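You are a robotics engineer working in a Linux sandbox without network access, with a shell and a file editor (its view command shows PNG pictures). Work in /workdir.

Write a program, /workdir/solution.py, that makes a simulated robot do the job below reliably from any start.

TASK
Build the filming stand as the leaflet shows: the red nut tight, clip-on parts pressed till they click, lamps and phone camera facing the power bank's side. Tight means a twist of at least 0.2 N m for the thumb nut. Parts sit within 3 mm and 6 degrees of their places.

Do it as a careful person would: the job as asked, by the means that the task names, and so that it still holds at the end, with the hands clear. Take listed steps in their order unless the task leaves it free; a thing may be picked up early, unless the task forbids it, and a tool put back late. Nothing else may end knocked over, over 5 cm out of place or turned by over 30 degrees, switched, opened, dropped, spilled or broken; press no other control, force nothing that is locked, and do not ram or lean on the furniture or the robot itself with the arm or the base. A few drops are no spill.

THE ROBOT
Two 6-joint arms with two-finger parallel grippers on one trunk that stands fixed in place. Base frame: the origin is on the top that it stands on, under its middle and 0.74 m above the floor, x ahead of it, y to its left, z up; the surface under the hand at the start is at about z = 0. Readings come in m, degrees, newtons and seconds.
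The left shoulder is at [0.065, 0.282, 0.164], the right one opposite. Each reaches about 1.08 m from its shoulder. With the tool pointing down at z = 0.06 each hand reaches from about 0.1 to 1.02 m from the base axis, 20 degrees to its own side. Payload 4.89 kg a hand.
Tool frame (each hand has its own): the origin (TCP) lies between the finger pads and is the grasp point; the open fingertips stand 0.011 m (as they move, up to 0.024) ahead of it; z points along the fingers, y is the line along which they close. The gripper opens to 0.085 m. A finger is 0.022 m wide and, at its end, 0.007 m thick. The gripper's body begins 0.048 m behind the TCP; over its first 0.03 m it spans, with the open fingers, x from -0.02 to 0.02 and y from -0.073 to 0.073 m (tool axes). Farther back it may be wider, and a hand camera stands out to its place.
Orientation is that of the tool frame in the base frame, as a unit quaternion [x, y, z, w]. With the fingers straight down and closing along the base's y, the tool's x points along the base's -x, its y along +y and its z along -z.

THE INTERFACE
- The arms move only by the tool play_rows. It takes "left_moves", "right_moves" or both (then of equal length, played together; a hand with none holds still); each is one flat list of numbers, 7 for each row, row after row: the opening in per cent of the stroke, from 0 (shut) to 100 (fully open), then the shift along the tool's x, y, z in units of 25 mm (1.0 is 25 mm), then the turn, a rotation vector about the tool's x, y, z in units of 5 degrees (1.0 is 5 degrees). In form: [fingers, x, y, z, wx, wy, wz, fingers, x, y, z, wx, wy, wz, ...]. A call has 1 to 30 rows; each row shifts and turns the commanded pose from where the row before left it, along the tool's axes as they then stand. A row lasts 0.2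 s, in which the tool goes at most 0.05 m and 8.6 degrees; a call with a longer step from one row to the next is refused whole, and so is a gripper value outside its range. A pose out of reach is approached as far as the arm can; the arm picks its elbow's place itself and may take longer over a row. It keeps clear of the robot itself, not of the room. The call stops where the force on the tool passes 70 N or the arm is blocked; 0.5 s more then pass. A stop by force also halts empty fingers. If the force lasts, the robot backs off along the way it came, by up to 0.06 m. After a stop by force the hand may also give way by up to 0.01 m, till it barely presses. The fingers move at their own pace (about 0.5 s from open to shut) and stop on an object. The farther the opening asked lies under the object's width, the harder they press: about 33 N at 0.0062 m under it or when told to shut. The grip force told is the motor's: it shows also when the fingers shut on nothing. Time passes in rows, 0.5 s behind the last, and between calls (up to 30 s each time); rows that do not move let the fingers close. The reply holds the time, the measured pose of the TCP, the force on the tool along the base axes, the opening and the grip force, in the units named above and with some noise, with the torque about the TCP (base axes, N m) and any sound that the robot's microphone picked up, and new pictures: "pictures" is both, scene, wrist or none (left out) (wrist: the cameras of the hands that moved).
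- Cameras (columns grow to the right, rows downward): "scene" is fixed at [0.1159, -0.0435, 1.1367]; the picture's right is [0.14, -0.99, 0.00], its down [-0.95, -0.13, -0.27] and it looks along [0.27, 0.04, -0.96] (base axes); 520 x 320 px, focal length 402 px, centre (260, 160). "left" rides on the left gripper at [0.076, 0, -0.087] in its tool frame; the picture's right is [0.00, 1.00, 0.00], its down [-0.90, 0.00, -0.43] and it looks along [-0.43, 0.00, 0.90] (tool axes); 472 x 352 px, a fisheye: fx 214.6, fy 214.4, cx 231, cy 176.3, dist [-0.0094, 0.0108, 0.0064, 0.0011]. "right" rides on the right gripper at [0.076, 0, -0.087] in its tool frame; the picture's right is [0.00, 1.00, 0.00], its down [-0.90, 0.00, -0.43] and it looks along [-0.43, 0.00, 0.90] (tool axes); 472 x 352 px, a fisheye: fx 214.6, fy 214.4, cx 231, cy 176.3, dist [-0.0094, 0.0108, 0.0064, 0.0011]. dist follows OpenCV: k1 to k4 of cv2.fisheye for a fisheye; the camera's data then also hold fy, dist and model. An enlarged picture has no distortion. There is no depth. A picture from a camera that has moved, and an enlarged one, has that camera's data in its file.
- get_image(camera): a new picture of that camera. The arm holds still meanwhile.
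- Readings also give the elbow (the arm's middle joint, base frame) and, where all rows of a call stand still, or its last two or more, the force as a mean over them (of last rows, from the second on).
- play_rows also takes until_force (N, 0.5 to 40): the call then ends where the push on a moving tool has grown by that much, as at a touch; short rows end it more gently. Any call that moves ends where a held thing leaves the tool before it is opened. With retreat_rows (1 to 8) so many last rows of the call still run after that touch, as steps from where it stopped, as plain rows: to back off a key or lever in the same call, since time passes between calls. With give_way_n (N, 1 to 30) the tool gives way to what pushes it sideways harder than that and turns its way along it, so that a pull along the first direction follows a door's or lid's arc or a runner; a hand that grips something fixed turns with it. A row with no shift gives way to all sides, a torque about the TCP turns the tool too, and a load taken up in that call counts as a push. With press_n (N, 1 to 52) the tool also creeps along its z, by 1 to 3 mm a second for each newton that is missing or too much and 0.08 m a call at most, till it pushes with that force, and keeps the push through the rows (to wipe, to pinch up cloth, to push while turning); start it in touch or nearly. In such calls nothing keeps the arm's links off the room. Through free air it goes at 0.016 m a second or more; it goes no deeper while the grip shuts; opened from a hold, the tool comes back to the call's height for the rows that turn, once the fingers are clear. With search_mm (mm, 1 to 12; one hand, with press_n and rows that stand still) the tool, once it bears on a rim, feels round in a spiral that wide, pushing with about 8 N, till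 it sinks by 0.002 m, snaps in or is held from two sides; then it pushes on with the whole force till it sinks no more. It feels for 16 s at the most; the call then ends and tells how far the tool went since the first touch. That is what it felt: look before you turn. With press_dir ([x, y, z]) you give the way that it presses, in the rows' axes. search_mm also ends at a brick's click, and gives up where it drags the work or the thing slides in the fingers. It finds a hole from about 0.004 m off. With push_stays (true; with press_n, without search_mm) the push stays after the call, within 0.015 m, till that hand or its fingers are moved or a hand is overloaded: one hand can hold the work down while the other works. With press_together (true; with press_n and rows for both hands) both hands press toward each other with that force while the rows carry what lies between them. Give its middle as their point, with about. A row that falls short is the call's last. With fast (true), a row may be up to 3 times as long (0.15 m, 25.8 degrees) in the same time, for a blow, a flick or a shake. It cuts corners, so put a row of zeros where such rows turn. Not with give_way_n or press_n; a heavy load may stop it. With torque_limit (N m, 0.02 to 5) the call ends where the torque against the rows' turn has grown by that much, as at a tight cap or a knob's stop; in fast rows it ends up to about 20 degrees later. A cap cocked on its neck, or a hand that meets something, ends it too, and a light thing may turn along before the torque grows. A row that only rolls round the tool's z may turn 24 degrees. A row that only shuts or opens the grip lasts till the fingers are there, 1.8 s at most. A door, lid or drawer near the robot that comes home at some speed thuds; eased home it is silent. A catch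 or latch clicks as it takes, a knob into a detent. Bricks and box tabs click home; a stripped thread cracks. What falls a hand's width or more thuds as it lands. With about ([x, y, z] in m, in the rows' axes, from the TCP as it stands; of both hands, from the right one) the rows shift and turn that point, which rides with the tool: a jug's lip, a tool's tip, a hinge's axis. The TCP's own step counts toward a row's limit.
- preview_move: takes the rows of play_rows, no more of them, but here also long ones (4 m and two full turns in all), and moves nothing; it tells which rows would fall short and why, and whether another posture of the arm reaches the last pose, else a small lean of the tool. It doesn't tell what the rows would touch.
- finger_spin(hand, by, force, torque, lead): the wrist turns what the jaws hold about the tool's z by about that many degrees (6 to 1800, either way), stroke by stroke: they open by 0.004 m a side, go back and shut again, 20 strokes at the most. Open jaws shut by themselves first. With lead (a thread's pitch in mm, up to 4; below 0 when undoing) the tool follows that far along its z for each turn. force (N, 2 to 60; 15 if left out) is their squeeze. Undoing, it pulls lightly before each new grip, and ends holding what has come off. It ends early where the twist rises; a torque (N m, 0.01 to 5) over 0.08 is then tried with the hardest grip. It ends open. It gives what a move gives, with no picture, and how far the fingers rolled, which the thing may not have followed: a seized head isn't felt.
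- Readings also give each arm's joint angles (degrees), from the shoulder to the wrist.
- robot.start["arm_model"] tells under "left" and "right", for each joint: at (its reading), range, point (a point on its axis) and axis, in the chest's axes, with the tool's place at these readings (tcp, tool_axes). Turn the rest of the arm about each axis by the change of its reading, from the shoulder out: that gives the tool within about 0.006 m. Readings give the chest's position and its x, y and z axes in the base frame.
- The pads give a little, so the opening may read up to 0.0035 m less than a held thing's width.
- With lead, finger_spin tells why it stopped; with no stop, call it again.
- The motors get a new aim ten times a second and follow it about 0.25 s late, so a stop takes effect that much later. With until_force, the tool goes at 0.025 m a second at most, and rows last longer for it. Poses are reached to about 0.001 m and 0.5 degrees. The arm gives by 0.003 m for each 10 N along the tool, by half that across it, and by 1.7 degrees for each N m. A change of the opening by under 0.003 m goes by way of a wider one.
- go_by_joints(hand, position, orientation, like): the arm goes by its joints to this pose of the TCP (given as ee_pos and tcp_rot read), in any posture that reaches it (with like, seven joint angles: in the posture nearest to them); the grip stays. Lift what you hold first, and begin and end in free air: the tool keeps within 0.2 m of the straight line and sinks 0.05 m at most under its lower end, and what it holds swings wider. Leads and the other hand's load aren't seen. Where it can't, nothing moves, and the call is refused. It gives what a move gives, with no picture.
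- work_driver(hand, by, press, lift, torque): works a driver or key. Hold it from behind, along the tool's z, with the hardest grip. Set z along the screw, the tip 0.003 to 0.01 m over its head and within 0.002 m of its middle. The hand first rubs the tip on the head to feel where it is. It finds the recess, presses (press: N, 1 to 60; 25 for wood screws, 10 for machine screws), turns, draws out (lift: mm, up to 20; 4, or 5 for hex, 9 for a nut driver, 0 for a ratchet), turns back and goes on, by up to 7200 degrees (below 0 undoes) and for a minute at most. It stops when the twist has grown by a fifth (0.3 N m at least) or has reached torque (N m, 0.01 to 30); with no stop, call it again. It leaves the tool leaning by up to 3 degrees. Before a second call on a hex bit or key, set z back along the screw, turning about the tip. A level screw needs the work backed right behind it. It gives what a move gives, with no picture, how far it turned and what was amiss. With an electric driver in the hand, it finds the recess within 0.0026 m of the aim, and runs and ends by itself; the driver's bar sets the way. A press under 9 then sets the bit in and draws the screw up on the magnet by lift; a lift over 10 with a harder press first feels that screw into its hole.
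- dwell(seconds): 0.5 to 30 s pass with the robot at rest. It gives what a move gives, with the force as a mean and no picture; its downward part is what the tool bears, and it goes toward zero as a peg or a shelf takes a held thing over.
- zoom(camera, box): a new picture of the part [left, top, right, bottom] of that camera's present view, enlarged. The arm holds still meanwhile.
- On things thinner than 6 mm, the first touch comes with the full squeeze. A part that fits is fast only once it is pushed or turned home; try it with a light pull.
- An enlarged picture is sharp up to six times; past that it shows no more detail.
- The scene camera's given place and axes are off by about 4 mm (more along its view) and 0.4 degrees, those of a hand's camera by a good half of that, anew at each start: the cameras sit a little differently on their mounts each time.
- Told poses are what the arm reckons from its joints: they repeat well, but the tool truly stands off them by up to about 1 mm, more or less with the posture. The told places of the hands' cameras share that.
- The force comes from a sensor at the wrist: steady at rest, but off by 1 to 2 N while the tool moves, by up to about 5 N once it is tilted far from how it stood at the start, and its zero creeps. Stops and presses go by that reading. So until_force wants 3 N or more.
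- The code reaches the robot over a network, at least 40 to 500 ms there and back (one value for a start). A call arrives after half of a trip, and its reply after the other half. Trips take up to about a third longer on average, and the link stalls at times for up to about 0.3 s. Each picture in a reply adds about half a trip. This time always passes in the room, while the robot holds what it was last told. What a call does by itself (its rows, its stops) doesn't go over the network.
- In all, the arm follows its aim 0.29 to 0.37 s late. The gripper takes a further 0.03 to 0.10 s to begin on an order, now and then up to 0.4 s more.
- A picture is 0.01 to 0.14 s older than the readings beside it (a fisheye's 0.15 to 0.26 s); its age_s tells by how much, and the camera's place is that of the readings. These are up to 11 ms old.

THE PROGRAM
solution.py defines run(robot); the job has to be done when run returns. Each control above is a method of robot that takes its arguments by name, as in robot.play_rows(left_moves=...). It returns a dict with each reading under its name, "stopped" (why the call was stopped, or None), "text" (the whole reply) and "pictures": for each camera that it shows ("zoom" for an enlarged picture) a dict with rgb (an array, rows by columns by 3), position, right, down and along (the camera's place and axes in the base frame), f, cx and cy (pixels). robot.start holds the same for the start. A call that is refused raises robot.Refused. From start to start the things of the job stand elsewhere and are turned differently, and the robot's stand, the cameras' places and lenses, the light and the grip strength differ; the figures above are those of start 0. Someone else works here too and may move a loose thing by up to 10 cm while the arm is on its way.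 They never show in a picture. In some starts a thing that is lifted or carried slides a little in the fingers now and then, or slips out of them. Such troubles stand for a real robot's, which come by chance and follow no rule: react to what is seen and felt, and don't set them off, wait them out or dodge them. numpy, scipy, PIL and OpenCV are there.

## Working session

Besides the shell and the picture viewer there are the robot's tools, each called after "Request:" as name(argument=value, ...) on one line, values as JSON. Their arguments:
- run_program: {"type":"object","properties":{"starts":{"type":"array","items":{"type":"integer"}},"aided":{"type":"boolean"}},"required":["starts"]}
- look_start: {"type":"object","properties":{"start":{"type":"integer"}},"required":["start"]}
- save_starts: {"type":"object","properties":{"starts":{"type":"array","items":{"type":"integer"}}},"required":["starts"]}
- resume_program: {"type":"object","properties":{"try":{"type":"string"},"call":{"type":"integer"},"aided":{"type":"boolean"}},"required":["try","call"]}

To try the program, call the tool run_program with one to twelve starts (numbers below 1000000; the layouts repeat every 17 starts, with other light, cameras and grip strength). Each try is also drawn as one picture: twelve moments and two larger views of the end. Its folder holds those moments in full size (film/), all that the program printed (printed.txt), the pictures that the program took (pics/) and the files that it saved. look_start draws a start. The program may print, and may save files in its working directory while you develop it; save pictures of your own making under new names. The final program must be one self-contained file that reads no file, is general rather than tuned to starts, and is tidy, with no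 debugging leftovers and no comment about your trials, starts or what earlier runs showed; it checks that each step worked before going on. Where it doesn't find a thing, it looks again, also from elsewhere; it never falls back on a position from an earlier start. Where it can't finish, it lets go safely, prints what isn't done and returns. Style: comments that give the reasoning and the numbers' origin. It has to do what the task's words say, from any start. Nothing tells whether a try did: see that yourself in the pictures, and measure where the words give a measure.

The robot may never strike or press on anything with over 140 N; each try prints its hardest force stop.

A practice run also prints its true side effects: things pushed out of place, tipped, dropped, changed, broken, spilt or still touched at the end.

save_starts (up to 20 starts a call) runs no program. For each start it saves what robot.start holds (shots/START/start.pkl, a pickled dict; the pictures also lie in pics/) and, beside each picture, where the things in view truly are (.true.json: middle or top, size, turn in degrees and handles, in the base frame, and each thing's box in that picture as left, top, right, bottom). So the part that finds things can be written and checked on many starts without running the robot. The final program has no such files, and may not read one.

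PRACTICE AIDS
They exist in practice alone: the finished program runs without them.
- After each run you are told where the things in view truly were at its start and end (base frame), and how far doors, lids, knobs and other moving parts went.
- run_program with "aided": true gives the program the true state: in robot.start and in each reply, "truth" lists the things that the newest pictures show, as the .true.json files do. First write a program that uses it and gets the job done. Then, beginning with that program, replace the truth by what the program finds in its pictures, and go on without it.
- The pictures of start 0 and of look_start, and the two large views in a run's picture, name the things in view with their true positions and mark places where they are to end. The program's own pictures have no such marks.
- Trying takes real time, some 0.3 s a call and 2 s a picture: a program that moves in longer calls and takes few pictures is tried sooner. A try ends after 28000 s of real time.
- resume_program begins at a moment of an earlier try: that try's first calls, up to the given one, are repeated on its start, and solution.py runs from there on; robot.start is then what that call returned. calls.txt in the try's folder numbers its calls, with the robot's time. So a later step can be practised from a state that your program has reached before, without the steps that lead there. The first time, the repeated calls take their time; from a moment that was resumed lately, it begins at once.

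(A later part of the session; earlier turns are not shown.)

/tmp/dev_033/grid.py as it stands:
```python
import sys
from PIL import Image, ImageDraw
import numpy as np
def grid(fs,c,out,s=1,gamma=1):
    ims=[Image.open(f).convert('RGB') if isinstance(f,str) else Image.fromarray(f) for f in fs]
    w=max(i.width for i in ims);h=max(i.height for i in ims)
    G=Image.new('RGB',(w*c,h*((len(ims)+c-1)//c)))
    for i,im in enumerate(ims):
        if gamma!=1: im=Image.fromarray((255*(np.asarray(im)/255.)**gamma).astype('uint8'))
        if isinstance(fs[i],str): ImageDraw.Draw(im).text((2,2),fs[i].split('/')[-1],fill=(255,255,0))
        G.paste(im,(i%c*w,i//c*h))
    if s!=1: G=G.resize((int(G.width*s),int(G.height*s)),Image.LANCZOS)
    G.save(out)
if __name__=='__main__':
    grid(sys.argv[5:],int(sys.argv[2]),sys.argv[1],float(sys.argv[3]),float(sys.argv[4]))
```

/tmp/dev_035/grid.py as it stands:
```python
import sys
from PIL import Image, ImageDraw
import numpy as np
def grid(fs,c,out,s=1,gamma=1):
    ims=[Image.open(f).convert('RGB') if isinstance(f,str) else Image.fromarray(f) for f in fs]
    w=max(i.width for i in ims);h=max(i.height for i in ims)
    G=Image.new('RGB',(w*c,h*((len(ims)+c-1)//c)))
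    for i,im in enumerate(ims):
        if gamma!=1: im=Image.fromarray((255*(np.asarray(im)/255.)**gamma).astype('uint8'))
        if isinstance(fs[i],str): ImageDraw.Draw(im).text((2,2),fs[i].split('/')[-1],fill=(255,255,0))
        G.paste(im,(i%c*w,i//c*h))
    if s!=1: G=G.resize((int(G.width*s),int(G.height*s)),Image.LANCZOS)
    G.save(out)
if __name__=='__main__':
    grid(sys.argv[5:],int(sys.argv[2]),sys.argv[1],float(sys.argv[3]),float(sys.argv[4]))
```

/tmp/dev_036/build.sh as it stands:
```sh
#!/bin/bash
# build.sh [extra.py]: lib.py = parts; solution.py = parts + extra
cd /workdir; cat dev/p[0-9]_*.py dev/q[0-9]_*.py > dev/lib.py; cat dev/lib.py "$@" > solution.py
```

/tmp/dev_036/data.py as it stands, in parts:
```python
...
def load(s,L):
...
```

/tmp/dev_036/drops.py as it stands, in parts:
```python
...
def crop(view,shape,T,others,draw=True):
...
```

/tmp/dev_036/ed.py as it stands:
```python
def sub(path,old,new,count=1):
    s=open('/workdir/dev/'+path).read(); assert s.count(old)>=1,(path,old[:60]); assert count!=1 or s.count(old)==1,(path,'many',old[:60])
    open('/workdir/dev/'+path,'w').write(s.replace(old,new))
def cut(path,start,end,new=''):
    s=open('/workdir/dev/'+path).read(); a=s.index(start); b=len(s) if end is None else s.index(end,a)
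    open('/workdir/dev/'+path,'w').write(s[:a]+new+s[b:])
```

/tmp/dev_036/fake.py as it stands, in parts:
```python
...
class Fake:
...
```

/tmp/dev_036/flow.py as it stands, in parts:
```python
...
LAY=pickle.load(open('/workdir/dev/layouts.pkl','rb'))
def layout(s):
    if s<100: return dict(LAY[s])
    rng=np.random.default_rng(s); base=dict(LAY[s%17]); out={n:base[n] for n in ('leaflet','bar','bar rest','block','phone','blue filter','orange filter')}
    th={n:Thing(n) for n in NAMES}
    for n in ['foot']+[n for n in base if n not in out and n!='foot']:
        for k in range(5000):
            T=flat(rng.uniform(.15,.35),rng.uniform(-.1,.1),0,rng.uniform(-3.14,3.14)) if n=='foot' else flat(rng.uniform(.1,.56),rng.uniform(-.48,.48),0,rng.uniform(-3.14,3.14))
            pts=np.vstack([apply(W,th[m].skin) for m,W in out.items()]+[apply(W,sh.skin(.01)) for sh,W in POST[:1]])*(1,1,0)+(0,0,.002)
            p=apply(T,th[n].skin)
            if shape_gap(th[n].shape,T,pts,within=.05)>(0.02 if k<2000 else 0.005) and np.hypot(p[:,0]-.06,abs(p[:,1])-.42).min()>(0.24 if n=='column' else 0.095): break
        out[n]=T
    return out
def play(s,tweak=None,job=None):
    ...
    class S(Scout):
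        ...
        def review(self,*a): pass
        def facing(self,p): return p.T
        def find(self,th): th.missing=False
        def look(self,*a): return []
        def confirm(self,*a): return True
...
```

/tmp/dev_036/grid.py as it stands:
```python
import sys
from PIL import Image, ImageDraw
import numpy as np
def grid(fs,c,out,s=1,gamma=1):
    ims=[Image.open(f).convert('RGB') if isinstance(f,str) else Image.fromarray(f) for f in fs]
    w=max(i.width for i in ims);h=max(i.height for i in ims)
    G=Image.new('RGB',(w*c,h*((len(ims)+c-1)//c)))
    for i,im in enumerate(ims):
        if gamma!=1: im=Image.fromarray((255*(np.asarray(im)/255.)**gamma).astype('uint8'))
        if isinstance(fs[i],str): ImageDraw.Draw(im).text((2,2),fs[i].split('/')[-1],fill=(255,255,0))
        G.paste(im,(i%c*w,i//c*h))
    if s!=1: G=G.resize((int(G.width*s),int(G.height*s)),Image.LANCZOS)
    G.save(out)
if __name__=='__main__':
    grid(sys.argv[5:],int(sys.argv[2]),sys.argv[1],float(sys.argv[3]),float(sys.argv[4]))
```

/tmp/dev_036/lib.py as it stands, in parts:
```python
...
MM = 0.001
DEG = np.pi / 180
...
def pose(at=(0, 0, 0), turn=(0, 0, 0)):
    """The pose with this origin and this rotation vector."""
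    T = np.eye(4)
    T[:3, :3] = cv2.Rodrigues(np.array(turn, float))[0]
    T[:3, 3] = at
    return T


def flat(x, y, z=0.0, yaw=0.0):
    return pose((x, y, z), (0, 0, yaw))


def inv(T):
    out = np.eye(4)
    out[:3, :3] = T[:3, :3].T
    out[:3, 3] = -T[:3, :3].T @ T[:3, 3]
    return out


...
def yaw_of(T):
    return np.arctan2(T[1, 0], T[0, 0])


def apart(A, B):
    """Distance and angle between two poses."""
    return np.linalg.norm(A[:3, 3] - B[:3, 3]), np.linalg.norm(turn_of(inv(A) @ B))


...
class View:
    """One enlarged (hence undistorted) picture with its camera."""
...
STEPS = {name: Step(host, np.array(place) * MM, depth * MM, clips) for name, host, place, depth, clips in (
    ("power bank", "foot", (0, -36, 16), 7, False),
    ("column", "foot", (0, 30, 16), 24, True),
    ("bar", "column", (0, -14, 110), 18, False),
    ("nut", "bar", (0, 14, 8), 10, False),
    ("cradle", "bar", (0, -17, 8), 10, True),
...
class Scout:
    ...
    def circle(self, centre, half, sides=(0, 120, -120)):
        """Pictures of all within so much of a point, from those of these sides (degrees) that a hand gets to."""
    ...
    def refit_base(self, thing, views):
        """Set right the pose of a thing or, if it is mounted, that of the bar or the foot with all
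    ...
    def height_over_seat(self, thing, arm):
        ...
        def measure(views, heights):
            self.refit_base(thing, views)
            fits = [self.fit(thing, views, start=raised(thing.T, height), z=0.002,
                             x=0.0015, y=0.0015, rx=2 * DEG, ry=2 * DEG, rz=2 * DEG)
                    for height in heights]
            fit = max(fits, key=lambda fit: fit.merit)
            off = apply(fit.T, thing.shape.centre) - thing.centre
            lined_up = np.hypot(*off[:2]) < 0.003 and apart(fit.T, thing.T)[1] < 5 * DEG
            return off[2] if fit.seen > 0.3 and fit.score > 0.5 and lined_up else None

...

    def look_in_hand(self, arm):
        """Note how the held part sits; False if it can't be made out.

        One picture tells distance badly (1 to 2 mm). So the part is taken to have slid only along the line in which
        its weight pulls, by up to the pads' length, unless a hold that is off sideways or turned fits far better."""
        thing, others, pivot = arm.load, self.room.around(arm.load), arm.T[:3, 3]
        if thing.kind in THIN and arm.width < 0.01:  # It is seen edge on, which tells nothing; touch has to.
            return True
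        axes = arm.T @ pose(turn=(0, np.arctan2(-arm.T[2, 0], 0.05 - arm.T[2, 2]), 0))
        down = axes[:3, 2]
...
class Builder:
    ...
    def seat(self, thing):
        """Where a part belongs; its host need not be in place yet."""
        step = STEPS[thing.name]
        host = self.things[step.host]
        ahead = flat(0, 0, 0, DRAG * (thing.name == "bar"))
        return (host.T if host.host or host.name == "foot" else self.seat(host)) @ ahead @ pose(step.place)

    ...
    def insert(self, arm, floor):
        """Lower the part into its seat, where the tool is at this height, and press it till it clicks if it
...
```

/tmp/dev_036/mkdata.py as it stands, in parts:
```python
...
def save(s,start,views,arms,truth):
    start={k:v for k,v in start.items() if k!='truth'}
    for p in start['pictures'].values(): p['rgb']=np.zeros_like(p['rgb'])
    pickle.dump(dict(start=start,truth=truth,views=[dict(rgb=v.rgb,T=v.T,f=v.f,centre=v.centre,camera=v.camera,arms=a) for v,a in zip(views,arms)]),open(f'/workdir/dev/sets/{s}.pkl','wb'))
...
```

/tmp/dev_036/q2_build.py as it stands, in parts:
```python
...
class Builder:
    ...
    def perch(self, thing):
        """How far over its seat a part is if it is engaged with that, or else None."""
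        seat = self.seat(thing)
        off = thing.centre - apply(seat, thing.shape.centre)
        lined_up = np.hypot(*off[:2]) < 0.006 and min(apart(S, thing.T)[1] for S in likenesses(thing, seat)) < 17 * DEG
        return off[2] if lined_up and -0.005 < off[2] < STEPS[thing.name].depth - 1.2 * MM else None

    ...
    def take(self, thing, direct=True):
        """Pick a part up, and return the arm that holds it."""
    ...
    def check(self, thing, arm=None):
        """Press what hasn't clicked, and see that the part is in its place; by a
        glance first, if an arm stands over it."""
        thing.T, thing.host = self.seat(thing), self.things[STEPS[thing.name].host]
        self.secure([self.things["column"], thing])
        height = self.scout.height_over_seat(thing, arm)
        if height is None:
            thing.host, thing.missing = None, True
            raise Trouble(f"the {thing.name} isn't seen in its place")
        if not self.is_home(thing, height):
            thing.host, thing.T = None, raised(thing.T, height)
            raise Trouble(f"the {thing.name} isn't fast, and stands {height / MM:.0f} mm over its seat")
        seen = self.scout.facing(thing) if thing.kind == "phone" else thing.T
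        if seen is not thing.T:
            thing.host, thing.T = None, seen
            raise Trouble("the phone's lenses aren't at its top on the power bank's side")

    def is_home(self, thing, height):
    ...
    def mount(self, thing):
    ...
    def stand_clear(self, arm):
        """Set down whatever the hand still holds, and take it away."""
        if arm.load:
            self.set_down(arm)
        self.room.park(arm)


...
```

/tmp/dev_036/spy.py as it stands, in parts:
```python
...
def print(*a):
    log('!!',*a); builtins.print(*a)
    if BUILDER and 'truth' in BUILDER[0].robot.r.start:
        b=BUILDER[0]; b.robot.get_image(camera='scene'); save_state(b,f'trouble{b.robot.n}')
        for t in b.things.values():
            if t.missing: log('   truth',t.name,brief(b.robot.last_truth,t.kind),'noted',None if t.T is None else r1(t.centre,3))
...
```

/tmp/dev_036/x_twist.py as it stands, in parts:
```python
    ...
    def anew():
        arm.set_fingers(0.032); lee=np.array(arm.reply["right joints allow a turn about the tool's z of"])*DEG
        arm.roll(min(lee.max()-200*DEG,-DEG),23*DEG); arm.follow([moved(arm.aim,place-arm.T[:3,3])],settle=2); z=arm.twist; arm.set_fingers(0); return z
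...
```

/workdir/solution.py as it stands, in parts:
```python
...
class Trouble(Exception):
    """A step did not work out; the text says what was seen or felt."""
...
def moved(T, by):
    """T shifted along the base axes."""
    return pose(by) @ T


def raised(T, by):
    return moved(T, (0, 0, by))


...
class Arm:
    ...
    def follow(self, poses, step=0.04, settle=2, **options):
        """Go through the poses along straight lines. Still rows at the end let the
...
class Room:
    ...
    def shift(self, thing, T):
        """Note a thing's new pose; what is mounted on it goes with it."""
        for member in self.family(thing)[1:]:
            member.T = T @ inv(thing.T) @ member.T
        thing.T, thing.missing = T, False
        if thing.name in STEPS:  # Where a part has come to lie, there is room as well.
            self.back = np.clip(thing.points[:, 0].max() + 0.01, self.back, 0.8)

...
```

```bash
cd /workdir && python3 dev/grid.py /tmp/g.png 4 0.6 0.7 $(ls runs/036_start151/pics/*.png | sort -t/ -k4 -n | tail -8) $(ls runs/036_start155/pics/*.png | sort -t/ -k4 -n | tail -8); cat dev/lv.py | head -40
```

```text
"""Offline access to a run's records: R=Run('runs/022_start1'); R.view(n), R.fit(k), R.sheet(ks)"""
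import sys,pickle,glob; sys.path.insert(0,'/workdir/dev')
from lib import *
import lib as L, fake, grid
from PIL import Image, ImageDraw
def diff(A,B,axes=None):
    R=(A if axes is None else axes)[:3,:3]
    return f"{np.round(R.T@(B[:3,3]-A[:3,3])/MM,1)} {np.round(R.T@A[:3,:3]@turn_of(inv(A)@B)/DEG,1)}"
def overlay(view,items,others=()):
    im=(255*(view.rgb/255.)**0.6).astype('uint8')
    for shape,T in items:
        t=Trace(view,shape,T,others,0.001)
        for p,o in zip(t.pixels,t.outline):
            x,y=np.rint(p).astype(int); im[y:y+2,x:x+2]=(255,0,0) if o else (0,200,255)
    return im
def sheet(ims,cols=4,scale=0.7,labels=None,out='/tmp/g.png'):
    w=int(472*scale); rows=(len(ims)+cols-1)//cols; S=Image.new('RGB',(cols*w,rows*w))
    for k,im in enumerate(ims):
        im=Image.fromarray(im); r=w/max(im.size); im=im.resize((int(im.size[0]*r),int(im.size[1]*r)),Image.LANCZOS)
        if labels: ImageDraw.Draw(im).text((2,2),str(labels[k]),fill=(255,255,0))
        S.paste(im,(k%cols*w,k//cols*w))
    S.save(out)
class Run:
    def __init__(s,d):
        d=d if '/' in d else glob.glob(f'/workdir/runs/{d}')[0]
        s.d=d; s.recs=[]; f=open(d+'/rec.pkl','rb')
        while True:
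            try: s.recs.append(pickle.load(f))
            except Exception: break
        s.of=lambda kind:[r for r in s.recs if r['kind']==kind]
        s.start=s.of('start')[-1]['start']; robot=fake.Fake(0,L); robot.start=s.start
        s.room=Room(robot); s.scout=Scout(s.room); s.eyes=s.scout.eyes; s.views={r['n']:r for r in s.of('view')}; s.fits=s.of('fit'); s.spots=s.of('spot'); s.cache={}
        files=sorted(glob.glob(d+'/pics/*_zoom.png'),key=lambda p:int(p.split('/')[-1].split('_')[0]))
        s.files=dict(zip(sorted(s.views),files[len(files)-len(s.views):] if len(files)>len(s.views)+1 else files))
    def view(s,n):
        v=s.views[n]; T=v.get('told',v.get('T'))
        for h,a in s.room.arms.items(): a.read(v['arms'][h])
        if n not in s.cache:
            rgb=np.array(Image.open(s.files[n]).convert('RGB'))
            w=s.cache[n]=View(dict(rgb=rgb,position=T[:3,3],right=T[:3,0],down=T[:3,1],along=T[:3,2],f=v['f'],cx=v['centre'][0]+.5,cy=v['centre'][1]+.5),v['T'] if 'T' in v else T@s.eyes.mounts[v['camera']],s.eyes.screens()); w.camera=v['camera']; w.n=n; w.truth=v['truth']
```

View /tmp/g.png

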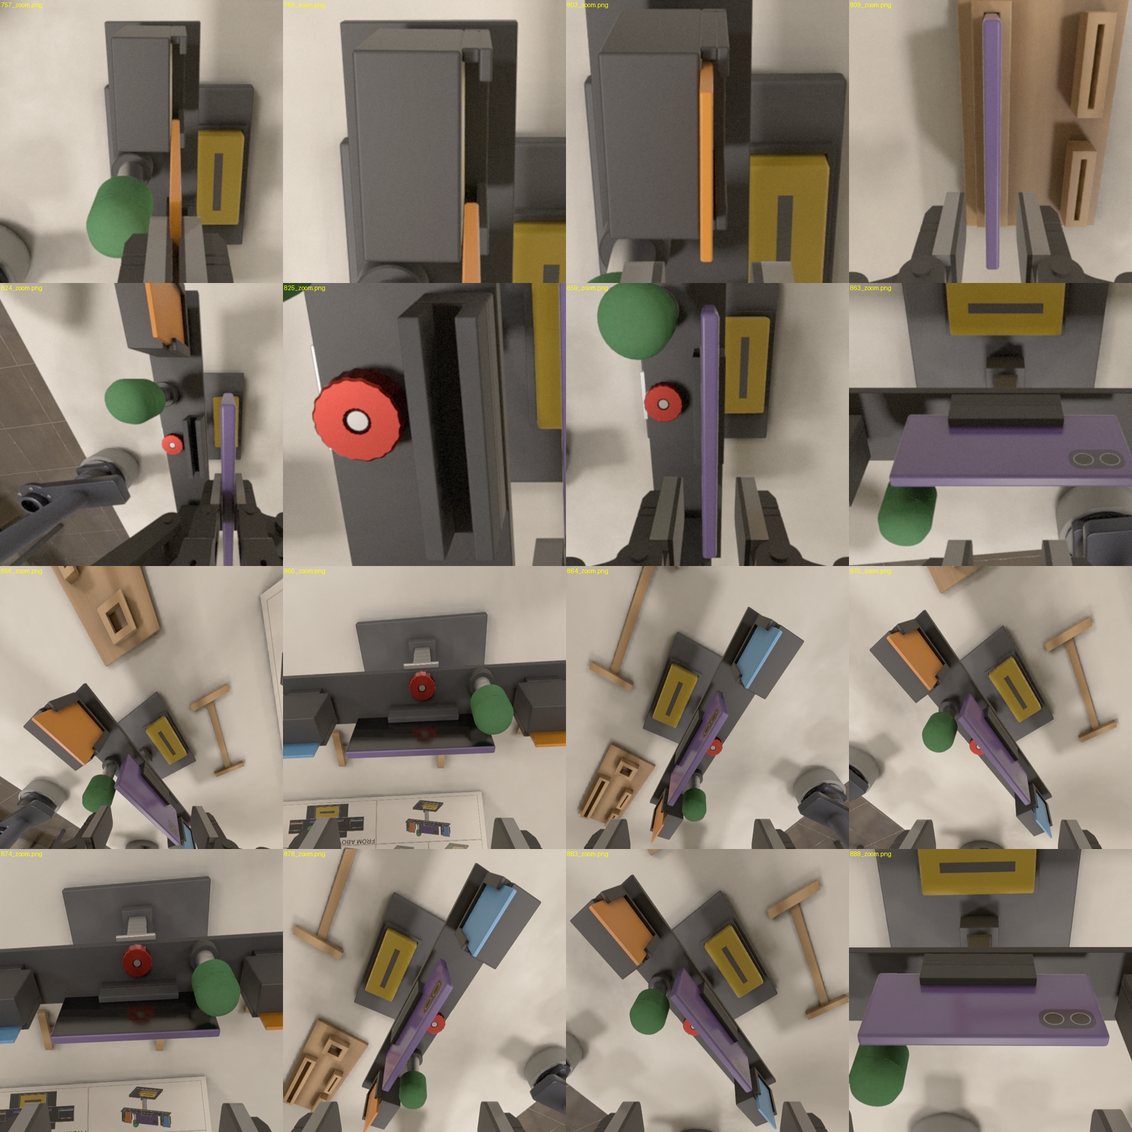

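```bash
cd /workdir && export OMP_NUM_THREADS=1 OPENBLAS_NUM_THREADS=1 && grep -n "def circle" -A26 solution.py; sed -n 1770,1782p solution.py; sed -n 292,303p solution.py; grep -n "def follow" -A34 solution.py; grep -n "def family" -A22 solution.py; cat runs/036_start151/pics/863_zoom.json | head -c 700; cat dev/ed.py
python3 - <<'E'
import sys; sys.path.insert(0,'/workdir/dev')
from ed import sub
sub('p9_scout.py','''            lined_up = np.hypot(*off[:2]) < 0.003 and apart(fit.T, thing.T)[1] < 5 * DEG
''','''            leeway = 0.006 if thing.kind == "phone" else 0.003  # The phone is centred afterwards.
            lined_up = np.hypot(*off[:2]) < leeway and apart(fit.T, thing.T)[1] < 5 * DEG
''')
sub('p9_scout.py','''    def look_in_hand(self, arm):
''','''    def off_middle(self, phone):
        """How far the phone stands along its cradle's slot from the middle, or None if that can't be made out. Both
        are fitted, each without the other, to the same looks from the side, so that the cameras' errors cancel."""
        cradle, heading = self.room.things["cradle"], yaw_of(phone.T) / DEG
        views = self.circle(phone.centre, 0.09, [heading + 90, heading - 90]) or self.circle(phone.centre, 0.09)
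        if not views or not self.refit_base(cradle, views):
            return None
        fit = self.fit(phone, views, start=cradle.T @ pose(STEPS["phone"].place), x=0.008, y=0.0005, z=0.0005)
        return (inv(cradle.T) @ fit.T)[0, 3] if fit.seen > 0.3 and fit.score > 0.5 else None

    def look_in_hand(self, arm):
''')
E
dev/build.sh
cat > dev/slot.py <<'E'
"""slot.py: the phone's offset along the slot, from saved pictures"""
import sys,glob,json; sys.path.insert(0,'/workdir/dev')
from lib import *
import lib as L, fake
from PIL import Image
CASES={'036_start146':((.223,-.002,-39),(.226,-.005),(.223,-.003)),'036_start141':((.349,.03,-99),(.348,.031),(.348,.031)),
'036_start150':((.346,.119,-81),(.345,.118),(.345,.119)),'036_start151':((.23,.085,83),(.231,.08),(.232,.084)),
'036_start152':((.28,.038,93),(.281,.038),(.281,.037)),'036_start153':((.326,.092,-178),(.327,.093),(.327,.093)),
'036_start154':((.221,-.011,-112.5),(.219,-.014),(.22,-.011)),'036_start155':((.346,-.03,94),(.347,-.033),(.347,-.03))}
def view(p):
    j=json.load(open(p[:-4]+'.json')); j['rgb']=np.array(Image.open(p).convert('RGB'))
    T=np.eye(4); T[:3,:]=np.array([j['right'],j['down'],j['along'],j['position']]).T
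    w=View(j,T,[]); w.camera='left'; return w
def stand(foot):
    b=Builder(fake.Fake(0,L)); room=b.room
    for t in room.things.values(): t.missing=t.name not in STEPS and t.name!='foot'
    room.things['foot'].T=flat(foot[0],foot[1],0,foot[2]*DEG)
    for n in STEPS:
        t=room.things[n]; t.T=b.seat(t); t.host=room.things[STEPS[n].host]
    room.things['phone'].host=None
    return b
if __name__=='__main__':
  for d,(foot,ph,cr) in CASES.items():
    files=sorted(glob.glob(f'/workdir/runs/{d}/pics/*_zoom.png'),key=lambda p:int(p.split('/')[-1].split('_')[0]))
    true=(np.array(ph)-cr)@(np.cos(foot[2]*DEG),np.sin(foot[2]*DEG)); out=[]
    for fs in ([files[-1:]]+([files[-4:-1],files[-4:-3],[files[-4],files[-1]]] if d[-3:] in('146','155') else [])):
        b=stand(foot); vs=[view(p) for p in fs]; b.scout.circle=lambda *a:vs
        o=b.scout.off_middle(b.things['phone']); out.append(None if o is None else round(o/MM,2))
    print(d,'true %.1f'%(true/MM),out,flush=True)
E
timeout 100 python3 dev/slot.py 2>&1 | tail -20
```

```text
1693:    def circle(self, centre, half, sides=(0, 120, -120)):
1694-        """Pictures of all within so much of a point, from those of these sides (degrees) that a hand gets to."""
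1695-        patch = centre + half * np.array([(a, b, 0) for a in (-1, 0, 1) for b in (-1, 0, 1)])
1696-        arms = sorted(self.room.arms.values(), key=lambda arm: (arm.load is not None, -centre[1] * arm.linkage.base[1]))
1697-        views, heights = [], 0.1 + 0.8 * half + np.array([0, 0.07, 0.14])
1698-        for side in sides:
1699-            for arm, height, turn in itertools.product(arms, heights, (0, 40, -40)):
1700-                if self.visit(arm, flat(*centre, (side + turn) * DEG) @ tool_down((-0.055, 0, height), 0, 15 * DEG)):
1701-                    views.append(self.eyes.close_up(arm.hand, patch, 0))
1702-                    break
1703-        return views
1704-
1705-    def find(self, thing):
1706-        """Look for a missing thing: about its last place first, then all over the table. What
1707-        is found is looked at again from closer by, which tells how it lies and that it is no look-alike."""
1708-        centres, fallen = [tile[4] for tile in TILES], thing.name in STEPS
1709-        if thing.T is not None:
1710-            last = np.array((*thing.centre[:2], 0.03))
1711-            centres = [last] + sorted(centres, key=lambda centre: np.linalg.norm(centre - last))
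1712-        for centre in centres:
1713-            views = self.circle(centre, 0.17)
1714-            if self.spot(thing, views, square(centre, 0.24), fallen):
1715-                views += self.circle(thing.centre, min(thing.shape.reach + 0.03, 0.15))
1716-                if self.spot(thing, views, square(thing.centre, 0.02), fallen):
1717-                    return self.review(thing, views)
1718-                self.give_up(thing)
1719-        raise Hopeless(f"the {thing.name} is nowhere to be seen")
        fit = self.fit(whole, views, **spans)
        # The search may stick at a shadow's edge, or overlook a thin part's short
        # ends; so it is begun again round about.
        level = flat(0, 0, 0, yaw_of(base.T))[:3, :2]
        shifts = np.array([(0, 0), (2, 0), (-2, 0), (4, 0), (-4, 0), (0, 3), (0, -3)]) @ level.T
        again = [self.fit(whole, views, moved(base.T, shift * MM), **dict(spans, x=0.002, y=0.002)) for shift in shifts]
        fit = surpassed(fit, again + [self.fit(whole, views, fit.T, **spans)], 0.05)
        if base.name in STEPS and not base.host:  # From afar, one that has fallen looks much the same either way up.
            fit = surpassed(fit, [self.fit(whole, views, T, **spans) for T in overturned(whole.shape, fit.T)], 0.12)
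        if fit.support >= SHARP:
            self.room.shift(base, fit.T)
        return fit.support >= SHARP



class View:
    """One enlarged (hence undistorted) picture with its camera."""

    def __init__(self, picture, T, screens):
        self.rgb, self.T, self.eye = picture["rgb"], T, T[:3, 3]
        self.f = picture["f"]
        self.centre = np.array([picture["cx"], picture["cy"]]) - 0.5
        self.size = np.array(self.rgb.shape[1::-1])
        # (shape, pose) pairs of the robot that may stand in the way
        self.screens, self.known = screens, {}
880:    def follow(self, poses, step=0.04, settle=2, **options):
881-        """Go through the poses along straight lines. Still rows at the end let the
882-        arm, which lags by 0.3 s, come to rest. Returns why it stopped, if it did."""
883-        path, at = [], self.aim
884-        for T in poses:
885-            distance, angle = apart(at, T)
886-            count = max(1, int(np.ceil(max(distance / step, angle / (8 * DEG)))))
887-            path += [between(at, T, k / count) for k in range(1, count + 1)]
888-            at = T
889-        far = apart(self.aim, at)[0] > 0.02 or len(path) > 5
890-        path += [at] * settle
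891-        while path:
892-            # The arm lags, so a call that ends in mid-path would leave a wrong reading.
893-            stopped = self.play(self.rows(path[:30]), **options)["stopped"]
894-            self.aim, path = path[:30][-1], path[30:]
895-            if stopped:
896-                self.aim = self.T
897-                return stopped
898-        if far:
899-            self.come_to_rest()
900-            self.aim = self.T
901-        return None
902-
903-    def come_to_rest(self):
904-        """Wait till the arm, which creeps up to its aim for a second or so, stands still."""
905-        for _ in range(4):
906-            before = self.T
907-            self.play(self.rows([self.aim]))
908-            if apart(before, self.T)[0] < 0.3 * MM:
909-                return
910-
911-    def go(self, poses, step=0.04, settle=2, **options):
912-        """A move through free air, which has to arrive."""
913-        stopped = self.follow(poses, step, settle, **options)
914-        distance, angle = apart(self.T, poses[-1])
1028:    def family(self, thing):
1029-        """A thing and all that is mounted on it."""
1030-        family = [thing]
1031-        for name in STEPS:
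1032-            if self.things[name].host in family:
1033-                family.append(self.things[name])
1034-        return family
1035-
1036-    @staticmethod
1037-    def base(thing):
1038-        """The bar or the foot, whichever a mounted part moves with; a loose thing is its own base."""
1039-        while thing.host and thing.name != "bar":
1040-            thing = thing.host
1041-        return thing
1042-
1043-    def whole(self, thing):
1044-        """A thing and all that is mounted on it, as one."""
1045-        whole = Thing(*(member.name for member in self.family(thing)))
1046-        whole.T = thing.T
1047-        return whole
1048-
1049-    def shift(self, thing, T):
1050-        """Note a thing's new pose; what is mounted on it goes with it."""
{"position": [0.3825, 0.0669, 0.4025], "right": [-0.118, -0.993, 0.004], "down": [-0.7526, 0.0921, 0.652], "along": [-0.6479, 0.0739, -0.7582], "f": 738.4, "cx": 263.8, "cy": 355.9, "age_s": 0.162}def sub(path,old,new,count=1):
    s=open('/workdir/dev/'+path).read(); assert s.count(old)>=1,(path,old[:60]); assert count!=1 or s.count(old)==1,(path,'many',old[:60])
    open('/workdir/dev/'+path,'w').write(s.replace(old,new))
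def cut(path,start,end,new=''):
    s=open('/workdir/dev/'+path).read(); a=s.index(start); b=len(s) if end is None else s.index(end,a)
    open('/workdir/dev/'+path,'w').write(s[:a]+new+s[b:])
036_start146 true 3.6 [np.float64(3.58), None, np.float64(3.86), np.float64(3.51)]
036_start141 true 0.0 [np.float64(0.49)]
036_start150 true 1.0 [np.float64(1.22)]
036_start151 true -4.1 [np.float64(-4.61)]
036_start152 true 1.0 [np.float64(0.69)]
036_start153 true 0.0 [np.float64(-0.54)]
036_start154 true 3.2 [np.float64(3.54)]
036_start155 true -3.0 [np.float64(-3.1), None, np.float64(-2.95), None]
```

```bash
cd /workdir && export OMP_NUM_THREADS=1 OPENBLAS_NUM_THREADS=1 && python3 - <<'E'
import sys; sys.path.insert(0,'/workdir/dev')
from ed import sub,cut
cut('p9_scout.py','    def off_middle(self, phone):','    def look_in_hand(self, arm):','''    def off_middle(self, phone):
        """How far the phone stands along its cradle's slot from the middle, or None if that can't be made out. The
        stand and the phone are fitted one after the other to one look from the side, so its camera's error cancels."""
        cradle = self.room.things["cradle"]
        for side in (90, -90, 45, -135):
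            views = self.circle(phone.centre, 0.08, [yaw_of(phone.T) / DEG + side])
            if views and self.refit_base(cradle, views):
                fit = self.fit(phone, views, cradle.T @ pose(STEPS["phone"].place), x=0.008, y=0.0005, z=0.0005)
                if fit.seen > 0.3 and fit.score > 0.5:
                    return (inv(cradle.T) @ fit.T)[0, 3]
        return None

''')
sub('q2_build.py','''        seen = self.scout.facing(thing) if thing.kind == "phone" else thing.T
        if seen is not thing.T:
            thing.host, thing.T = None, seen
            raise Trouble("the phone's lenses aren't at its top on the power bank's side")
''','''        if thing.kind == "phone":
            self.align(thing)

    def align(self, phone):
        """See that the phone faces the right way and stands in the middle of its cradle. The slot is open at
        both ends, so nothing centres it; if it is off by over half of the 3 mm that are allowed, it is slid there."""
        cradle, phone.host = phone.host, None
        seen = self.scout.facing(phone)
        if seen is not phone.T:
            phone.T = seen
            raise Trouble("the phone's lenses aren't at its top on the power bank's side")
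        off = self.scout.off_middle(phone)
        if off is None:
            phone.missing = True
            raise Trouble("the phone's place along its cradle can't be made out")
        phone.T = self.seat(phone) @ pose((off, 0, 0))
        if abs(off) > 0.0015:
            arm = self.take(phone)
            if self.perch(phone) is not None:  # Else it has been lifted out, and is mounted anew.
                # Clear of the slot's floor, it doesn't drag the stand along.
                goal = moved(arm.aim, -off * cradle.T[:3, 0])
                arm.follow([raised(arm.aim, 0.002), raised(goal, 0.002), goal], step=0.5 * MM, settle=3, until_force=6)
                self.let_go(arm, arm.width)
            raise Trouble(f"the phone stood {abs(off) / MM:.1f} mm off its cradle's middle")
        phone.host = cradle
''')
sub('flow.py',"        def facing(self,p): return p.T\n","        def facing(self,p): return p.T\n        def off_middle(self,p): return OFFS.pop() if OFFS else 0.0\n")
sub('flow.py',"def layout(s):","OFFS=[]\ndef layout(s):")
E
dev/build.sh; python3 /tmp/unused.py; awk 'length>120' solution.py
cat > dev/slide.py <<'E'
import sys; sys.path.insert(0,'/workdir/dev')
import flow
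from flow import *
for s in range(int(sys.argv[1]),int(sys.argv[2])):
    def job(b,truth,notes):
        room=b.room; room.least_swing={}
        for n,T in truth.items(): room.shift(room.things[n],T)
        for n in list(STEPS)[:-1]:
            t=room.things[n]; t.T=b.seat(t); t.host=room.things[STEPS[n].host]
        flow.OFFS[:]=[(0.004,-0.004,0.007)[s%3]]
        p=room.things['phone']; lg=b.let_go
        def let_go(arm,*a): notes.append(str(np.round((inv(b.seat(p))@p.T)[:3,3]/MM,1))); lg(arm,*a)
        b.let_go=let_go
        b.mount(p); notes.append(f'host={p.host and p.host.name}'); [b.stand_clear(a) for a in room.arms.values()]
    play(s,job=job)
E
(timeout 60 python3 dev/slide.py 0 9 > /tmp/a.txt 2>&1 & timeout 60 python3 dev/slide.py 9 17 > /tmp/b.txt 2>&1; wait); cat /tmp/a.txt /tmp/b.txt | cut -c1-210 | head -40; timeout 60 python3 dev/slot.py 2>&1 | tail -9; grep -n "def read" -A22 solution.py | head -50
```

```text
2735 lines; >130: 0 >140: 0 max 120
0 1s calls 43 phone:l8 [ 0.  0. -0.] phone:l8 [ 0. -0. -0.] !!Trying again: the phone stood 4.0 mm off its cradle's middle. host=cradle
1 1s calls 47 phone:l8 [ 0.  0. -0.] phone:r8 [ 0. -0. -0.] !!Trying again: the phone stood 4.0 mm off its cradle's middle. host=cradle
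2 1s calls 55 phone:l8 [0. 0. 0.] phone:l8 !!Trying again: the phone stood 7.0 mm off its cradle's middle. [-0.  0.  0.] host=cradle
3 1s calls 46 phone:l8 [0. 0. 0.] phone:r8 [0. 0. 0.] !!Trying again: the phone stood 4.0 mm off its cradle's middle. host=cradle
4 1s calls 47 phone:l8 [ 0.  0. -0.] phone:r8 [ 0.  0. -0.] !!Trying again: the phone stood 4.0 mm off its cradle's middle. host=cradle
5 1s calls 58 phone:l8 [ 0.  0. -0.] phone:r8 !!Trying again: the phone stood 7.0 mm off its cradle's middle. [ 0.  0. -0.] host=cradle
6 1s calls 47 phone:l8 [0. 0. 0.] phone:r8 [0. 0. 0.] !!Trying again: the phone stood 4.0 mm off its cradle's middle. host=cradle
7 1s calls 46 phone:l8 [ 0.  0. -0.] phone:r8 [ 0.  0. -0.] !!Trying again: the phone stood 4.0 mm off its cradle's middle. host=cradle
8 1s calls 56 phone:l8 [0. 0. 0.] phone:l8 !!Trying again: the phone stood 7.0 mm off its cradle's middle. [0. 0. 0.] host=cradle
9 1s calls 45 phone:l8 [ 0.  0. -0.] phone:r8 [ 0.  0. -0.] !!Trying again: the phone stood 4.0 mm off its cradle's middle. host=cradle
10 1s calls 45 phone:l8 [0. 0. 0.] phone:l8 [0. 0. 0.] !!Trying again: the phone stood 4.0 mm off its cradle's middle. host=cradle
11 2s calls 58 phone:l8 [0. 0. 0.] phone:r8 !!Trying again: the phone stood 7.0 mm off its cradle's middle. [-0.  0.  0.] host=cradle
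12 1s calls 43 phone:l8 [ 0. -0.  0.] phone:l8 [ 0. -0.  0.] !!Trying again: the phone stood 4.0 mm off its cradle's middle. host=cradle
13 1s calls 43 phone:l8 [0. 0. 0.] phone:l8 [-0.  0.  0.] !!Trying again: the phone stood 4.0 mm off its cradle's middle. host=cradle
14 1s calls 56 phone:l8 [-0. -0.  0.] phone:l8 !!Trying again: the phone stood 7.0 mm off its cradle's middle. [0. 0. 0.] host=cradle
15 1s calls 44 phone:l8 [-0. -0.  0.] phone:l8 [-0.  0.  0.] !!Trying again: the phone stood 4.0 mm off its cradle's middle. host=cradle
16 1s calls 44 phone:l8 [-0.  0.  0.] phone:l8 [-0. -0. -0.] !!Trying again: the phone stood 4.0 mm off its cradle's middle. host=cradle
036_start146 true 3.6 [np.float64(3.58), None, np.float64(3.86), np.float64(3.51)]
036_start141 true 0.0 [np.float64(0.49)]
036_start150 true 1.0 [np.float64(1.22)]
036_start151 true -4.1 [np.float64(-4.61)]
036_start152 true 1.0 [np.float64(0.69)]
036_start153 true 0.0 [np.float64(-0.54)]
036_start154 true 3.2 [np.float64(3.54)]
840:    def read(self, reply):
841-        self.reply = reply
842-        self.T = pose(reply[self.hand + "_ee_pos"],
843-                      Rotation.from_quat(reply[self.hand + "_tcp_rot"]).as_rotvec())
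844-        self.opening = reply[self.hand + "_opening"]
845-        self.force = np.array(reply.get(self.hand + "_mean force", reply[self.hand + "_wrist_force"]))
846-        self.q = np.delete(reply[self.hand + "_joint angles"], 2) * DEG
847-        self.twist = np.array(reply[self.hand + "_torque"]) @ -self.T[:3, 2]  # against a turn about the fingers
848-        self.sounds += str(reply.get("heard", "")).replace(",", " ").split()
849-        if self.load:
850-            self.load.T = self.T @ self.hold
851-
852-    def rows(self, poses):
853-        """Rows that lead from the commanded pose through these poses."""
854-        rows, at = [], self.aim
855-        for T in poses:
856-            step = inv(at) @ T
857-            rows.append([100 * self.order / STROKE, *step[:3, 3] / 0.025, *turn_of(step) / (5 * DEG)])
858-            at = T
859-        return rows
860-
861-    def play(self, rows, **options):
862-        moves = {self.hand + "_moves": [float(v) for row in rows for v in row]}
```

Request:
run_program(starts=[156,157,158,159])

```text
start 156: the program ran to its end; ended at 1830 s after 922 calls; force stops 0; side effects: none; picture: runs/037_start156/film.png
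truly, at the start (base frame, m): cast foot middle [0.229, -0.072, 0.02], turned 83.0 degrees; power bank middle [0.214, 0.311, 0.011], turned -8.0 degrees; cross bar middle [0.432, -0.139, 0.018], turned 71.0 degrees; purple phone middle [0.406, 0.297, 0.043], turned -91.0 degrees; blue filter middle [0.347, 0.341, 0.044], turned -91.0 degrees; orange filter middle [0.345, 0.259, 0.044], turned -91.0 degrees; square column middle [0.493, 0.219, 0.064], turned 4.0 degrees; thumb nut middle [0.305, -0.395, 0.006], turned -154.0 degrees; phone cradle middle [0.264, 0.092, 0.016], turned -168.0 degrees; video lamp middle [0.17, -0.279, 0.033], turned -57.0 degrees; video lamp middle [0.43, -0.365, 0.033], turned -35.0 degrees; microphone middle [0.32, -0.304, 0.038], turned -81.0 degrees; foam windshield middle [0.496, -0.388, 0.02], turned -8.0 degrees; leaflet middle [0.684, -0.047, 0.133], turned -95.0 degrees; bar rest middle [0.483, -0.157, 0.006], turned -86.0 degrees; slotted block middle [0.375, 0.263, 0.014], turned -91.0 degrees
truly, at the end (base frame, m): cast foot middle [0.229, -0.072, 0.02], turned 83.0 degrees; power bank middle [0.265, -0.075, 0.027], turned -96.0 degrees; cross bar middle [0.213, -0.07, 0.136], turned 83.0 degrees; purple phone middle [0.23, -0.072, 0.182], turned 82.0 degrees; blue filter middle [0.211, -0.193, 0.184], turned -98.0 degrees; orange filter middle [0.241, 0.049, 0.184], turned -97.0 degrees; square column middle [0.199, -0.068, 0.08], turned -96.0 degrees; thumb nut middle [0.199, -0.068, 0.14], turned -154.0 degrees; phone cradle middle [0.23, -0.072, 0.15], turned 83.0 degrees; video lamp middle [0.199, -0.191, 0.167], turned 83.0 degrees; video lamp middle [0.23, 0.051, 0.167], turned 83.0 degrees; microphone middle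 [0.206, -0.008, 0.172], turned -47.0 degrees; foam windshield middle [0.206, -0.008, 0.205], turned 77.0 degrees
Trying again: the column is no longer where it was.
Trying again: the bar slipped out of the fingers.
Trying again: the windshield slipped out of the fingers.
The stand is built.

start 157: the program ran to its end; ended at 1680 s after 875 calls; force stops 0; side effects: none; picture: runs/037_start157/film.png
truly, at the start (base frame, m): cast foot middle [0.332, -0.026, 0.02], turned -126.0 degrees; power bank middle [0.246, 0.202, 0.011], turned -135.0 degrees; cross bar middle [0.55, 0.123, 0.016], turned -89.0 degrees; purple phone middle [0.447, 0.367, 0.043], turned -82.0 degrees; blue filter middle [0.382, 0.402, 0.044], turned -82.0 degrees; orange filter middle [0.393, 0.321, 0.044], turned -82.0 degrees; square column middle [0.26, 0.308, 0.064], turned -108.0 degrees; thumb nut middle [0.171, 0.087, 0.006], turned 142.0 degrees; phone cradle middle [0.183, 0.475, 0.016], turned -55.0 degrees; video lamp middle [0.145, -0.043, 0.033], turned 84.0 degrees; video lamp middle [0.312, -0.226, 0.033], turned -15.0 degrees; microphone middle [0.409, -0.223, 0.038], turned 103.0 degrees; foam windshield middle [0.545, -0.238, 0.02], turned -2.0 degrees; slotted block middle [0.422, 0.329, 0.014], turned -82.0 degrees; bar rest middle [0.49, -0.007, 0.006], turned -90.0 degrees; leaflet middle [0.714, 0.033, 0.133], turned -88.0 degrees
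truly, at the end (base frame, m): cast foot middle [0.332, -0.026, 0.02], turned -126.0 degrees; power bank middle [0.303, -0.004, 0.027], turned -126.0 degrees; cross bar middle [0.346, -0.035, 0.136], turned -126.0 degrees; purple phone middle [0.332, -0.025, 0.182], turned -126.0 degrees; blue filter middle [0.406, 0.071, 0.184], turned -126.0 degrees; orange filter middle [0.263, -0.126, 0.184], turned -126.0 degrees; square column middle [0.357, -0.043, 0.08], turned -126.0 degrees; thumb nut middle [0.357, -0.043, 0.14], turned 152.0 degrees; phone cradle middle [0.332, -0.025, 0.15], turned 54.0 degrees; video lamp middle [0.273, -0.133, 0.167], turned -126.0 degrees; video lamp middle [0.416, 0.065, 0.167], turned -126.0 degrees; microphone middle [0.323, -0.092, 0.172], turned 112.0 degrees; foam windshield middle [0.323, -0.092, 0.205], turned 7.0 degrees
Trying again: the bar is no longer where it was.
Trying again: the microphone slipped out of the fingers.
Trying again: the right arm fell short by 161 mm (stopped in row 3 (right hand): the held thing left the tool; the commanded pose is now the measured one).
Trying again: the orange filter slipped out of the fingers.
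The stand is built.

start 158: the program ran to its end; ended at 1490 s after 851 calls; force stops 0; side effects: none; picture: runs/037_start158/film.png
truly, at the start (base frame, m): cast foot middle [0.349, 0.03, 0.02], turned -98.0 degrees; power bank middle [0.301, 0.171, 0.011], turned -178.0 degrees; cross bar middle [0.503, -0.117, 0.022], turned -100.0 degrees; purple phone middle [0.453, 0.332, 0.043], turned -89.0 degrees; blue filter middle [0.393, 0.374, 0.044], turned -89.0 degrees; orange filter middle [0.394, 0.292, 0.044], turned -89.0 degrees; square column middle [0.545, 0.317, 0.064], turned -172.0 degrees; thumb nut middle [0.329, -0.111, 0.006], turned 137.0 degrees; phone cradle middle [0.322, 0.26, 0.016], turned 102.0 degrees; video lamp middle [0.316, -0.301, 0.033], turned -157.0 degrees; video lamp middle [0.218, -0.415, 0.033], turned -66.0 degrees; microphone middle [0.41, -0.258, 0.038], turned -112.0 degrees; foam windshield middle [0.367, -0.197, 0.02], turned 121.0 degrees; slotted block middle [0.424, 0.296, 0.014], turned -89.0 degrees; leaflet middle [0.684, 0.019, 0.133], turned -93.0 degrees; bar rest middle [0.503, -0.117, 0.006], turned -100.0 degrees
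truly, at the end (base frame, m): cast foot middle [0.349, 0.03, 0.02], turned -99.0 degrees; power bank middle [0.313, 0.035, 0.027], turned 82.0 degrees; cross bar middle [0.365, 0.029, 0.136], turned -101.0 degrees; purple phone middle [0.348, 0.032, 0.182], turned -101.0 degrees; blue filter middle [0.377, 0.15, 0.184], turned -102.0 degrees; orange filter middle [0.328, -0.088, 0.184], turned -102.0 degrees; square column middle [0.379, 0.026, 0.08], turned 170.0 degrees; thumb nut middle [0.378, 0.026, 0.14], turned 120.0 degrees; phone cradle middle [0.348, 0.032, 0.15], turned 78.0 degrees; video lamp middle [0.339, -0.091, 0.167], turned -102.0 degrees; video lamp middle [0.388, 0.149, 0.167], turned -102.0 degrees; microphone middle [0.368, -0.033, 0.172], turned -63.0 degrees; foam windshield middle [0.368, -0.033, 0.205], turned 135.0 degrees
Trying again: the fingers closed to 21 mm at the nut.
The stand is built.

start 159: the program ran to its end; ended at 1272 s after 777 calls; force stops 0; side effects: none; picture: runs/037_start159/film.png
truly, at the start (base frame, m): cast foot middle [0.301, -0.086, 0.02], turned -85.0 degrees; power bank middle [0.127, -0.05, 0.011], turned 161.0 degrees; cross bar middle [0.44, -0.165, 0.022], turned -89.0 degrees; purple phone middle [0.375, 0.304, 0.043], turned -93.0 degrees; blue filter middle [0.317, 0.35, 0.044], turned -93.0 degrees; orange filter middle [0.313, 0.268, 0.044], turned -93.0 degrees; square column middle [0.48, 0.303, 0.064], turned 177.0 degrees; thumb nut middle [0.261, -0.28, 0.006], turned -140.0 degrees; phone cradle middle [0.121, 0.122, 0.016], turned -8.0 degrees; video lamp middle [0.181, -0.38, 0.033], turned 136.0 degrees; video lamp middle [0.298, -0.355, 0.033],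 turned 78.0 degrees; microphone middle [0.131, -0.185, 0.038], turned -58.0 degrees; foam windshield middle [0.14, -0.132, 0.02], turned 84.0 degrees; leaflet middle [0.632, 0.053, 0.133], turned -91.0 degrees; bar rest middle [0.44, -0.165, 0.006], turned -89.0 degrees; slotted block middle [0.343, 0.271, 0.014], turned -93.0 degrees
truly, at the end (base frame, m): cast foot middle [0.301, -0.086, 0.02], turned -85.0 degrees; power bank middle [0.265, -0.089, 0.027], turned 95.0 degrees; cross bar middle [0.317, -0.085, 0.136], turned -85.0 degrees; purple phone middle [0.3, -0.086, 0.182], turned -85.0 degrees; blue filter middle [0.294, 0.036, 0.184], turned -86.0 degrees; orange filter middle [0.315, -0.208, 0.184], turned -85.0 degrees; square column middle [0.331, -0.084, 0.08], turned 96.0 degrees; thumb nut middle [0.331, -0.084, 0.14], turned -105.0 degrees; phone cradle middle [0.3, -0.086, 0.15], turned -85.0 degrees; video lamp middle [0.326, -0.206, 0.167], turned -85.0 degrees; video lamp middle [0.305, 0.037, 0.167], turned -85.0 degrees; microphone middle [0.337, -0.143, 0.172], turned -55.0 degrees; foam windshield middle [0.337, -0.143, 0.205], turned 69.0 degrees
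The stand is built.
```

```bash
cd /workdir && export OMP_NUM_THREADS=1 OPENBLAS_NUM_THREADS=1 && cmp solution.py runs/037_start159/solution.py && echo "same as run"; grep -n -E "open\(|truth|pickle|start [0-9]+|TODO" solution.py | head -5
python3 - <<'E'
from PIL import Image
S=Image.new('RGB',(1280,1200))
for k,r in enumerate(['037_start156','037_start157','037_start158','037_start159','036_start152','036_start153']):
    im=Image.open(f'/workdir/runs/{r}/film.png').convert('RGB'); S.paste(im.crop((0,600,640,1000)),(k%2*640,k//2*400))
S.save('/tmp/g.png')
E
cat > /tmp/m.py <<'E'
import sys; sys.path.insert(0,'/workdir/dev')
from slot import *
for d,foot in {'037_start156':(.229,-.072,83),'037_start157':(.332,-.026,-126),'037_start158':(.349,.03,-101),'037_start159':(.301,-.086,-85)}.items():
    files=sorted(glob.glob(f'/workdir/runs/{d}/pics/*_zoom.png'),key=lambda p:int(p.split('/')[-1].split('_')[0]))
    b=stand(foot); vs=[view(files[-1])]; b.scout.circle=lambda *a:vs
    o=b.scout.off_middle(b.things['phone']); print(d,None if o is None else round(o/MM,2),flush=True)
E
timeout 40 python3 /tmp/m.py 2>&1 | tail -5
```

```text
same as run
037_start156 -0.16
037_start157 0.2
037_start158 -0.48
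037_start159 0.02
```

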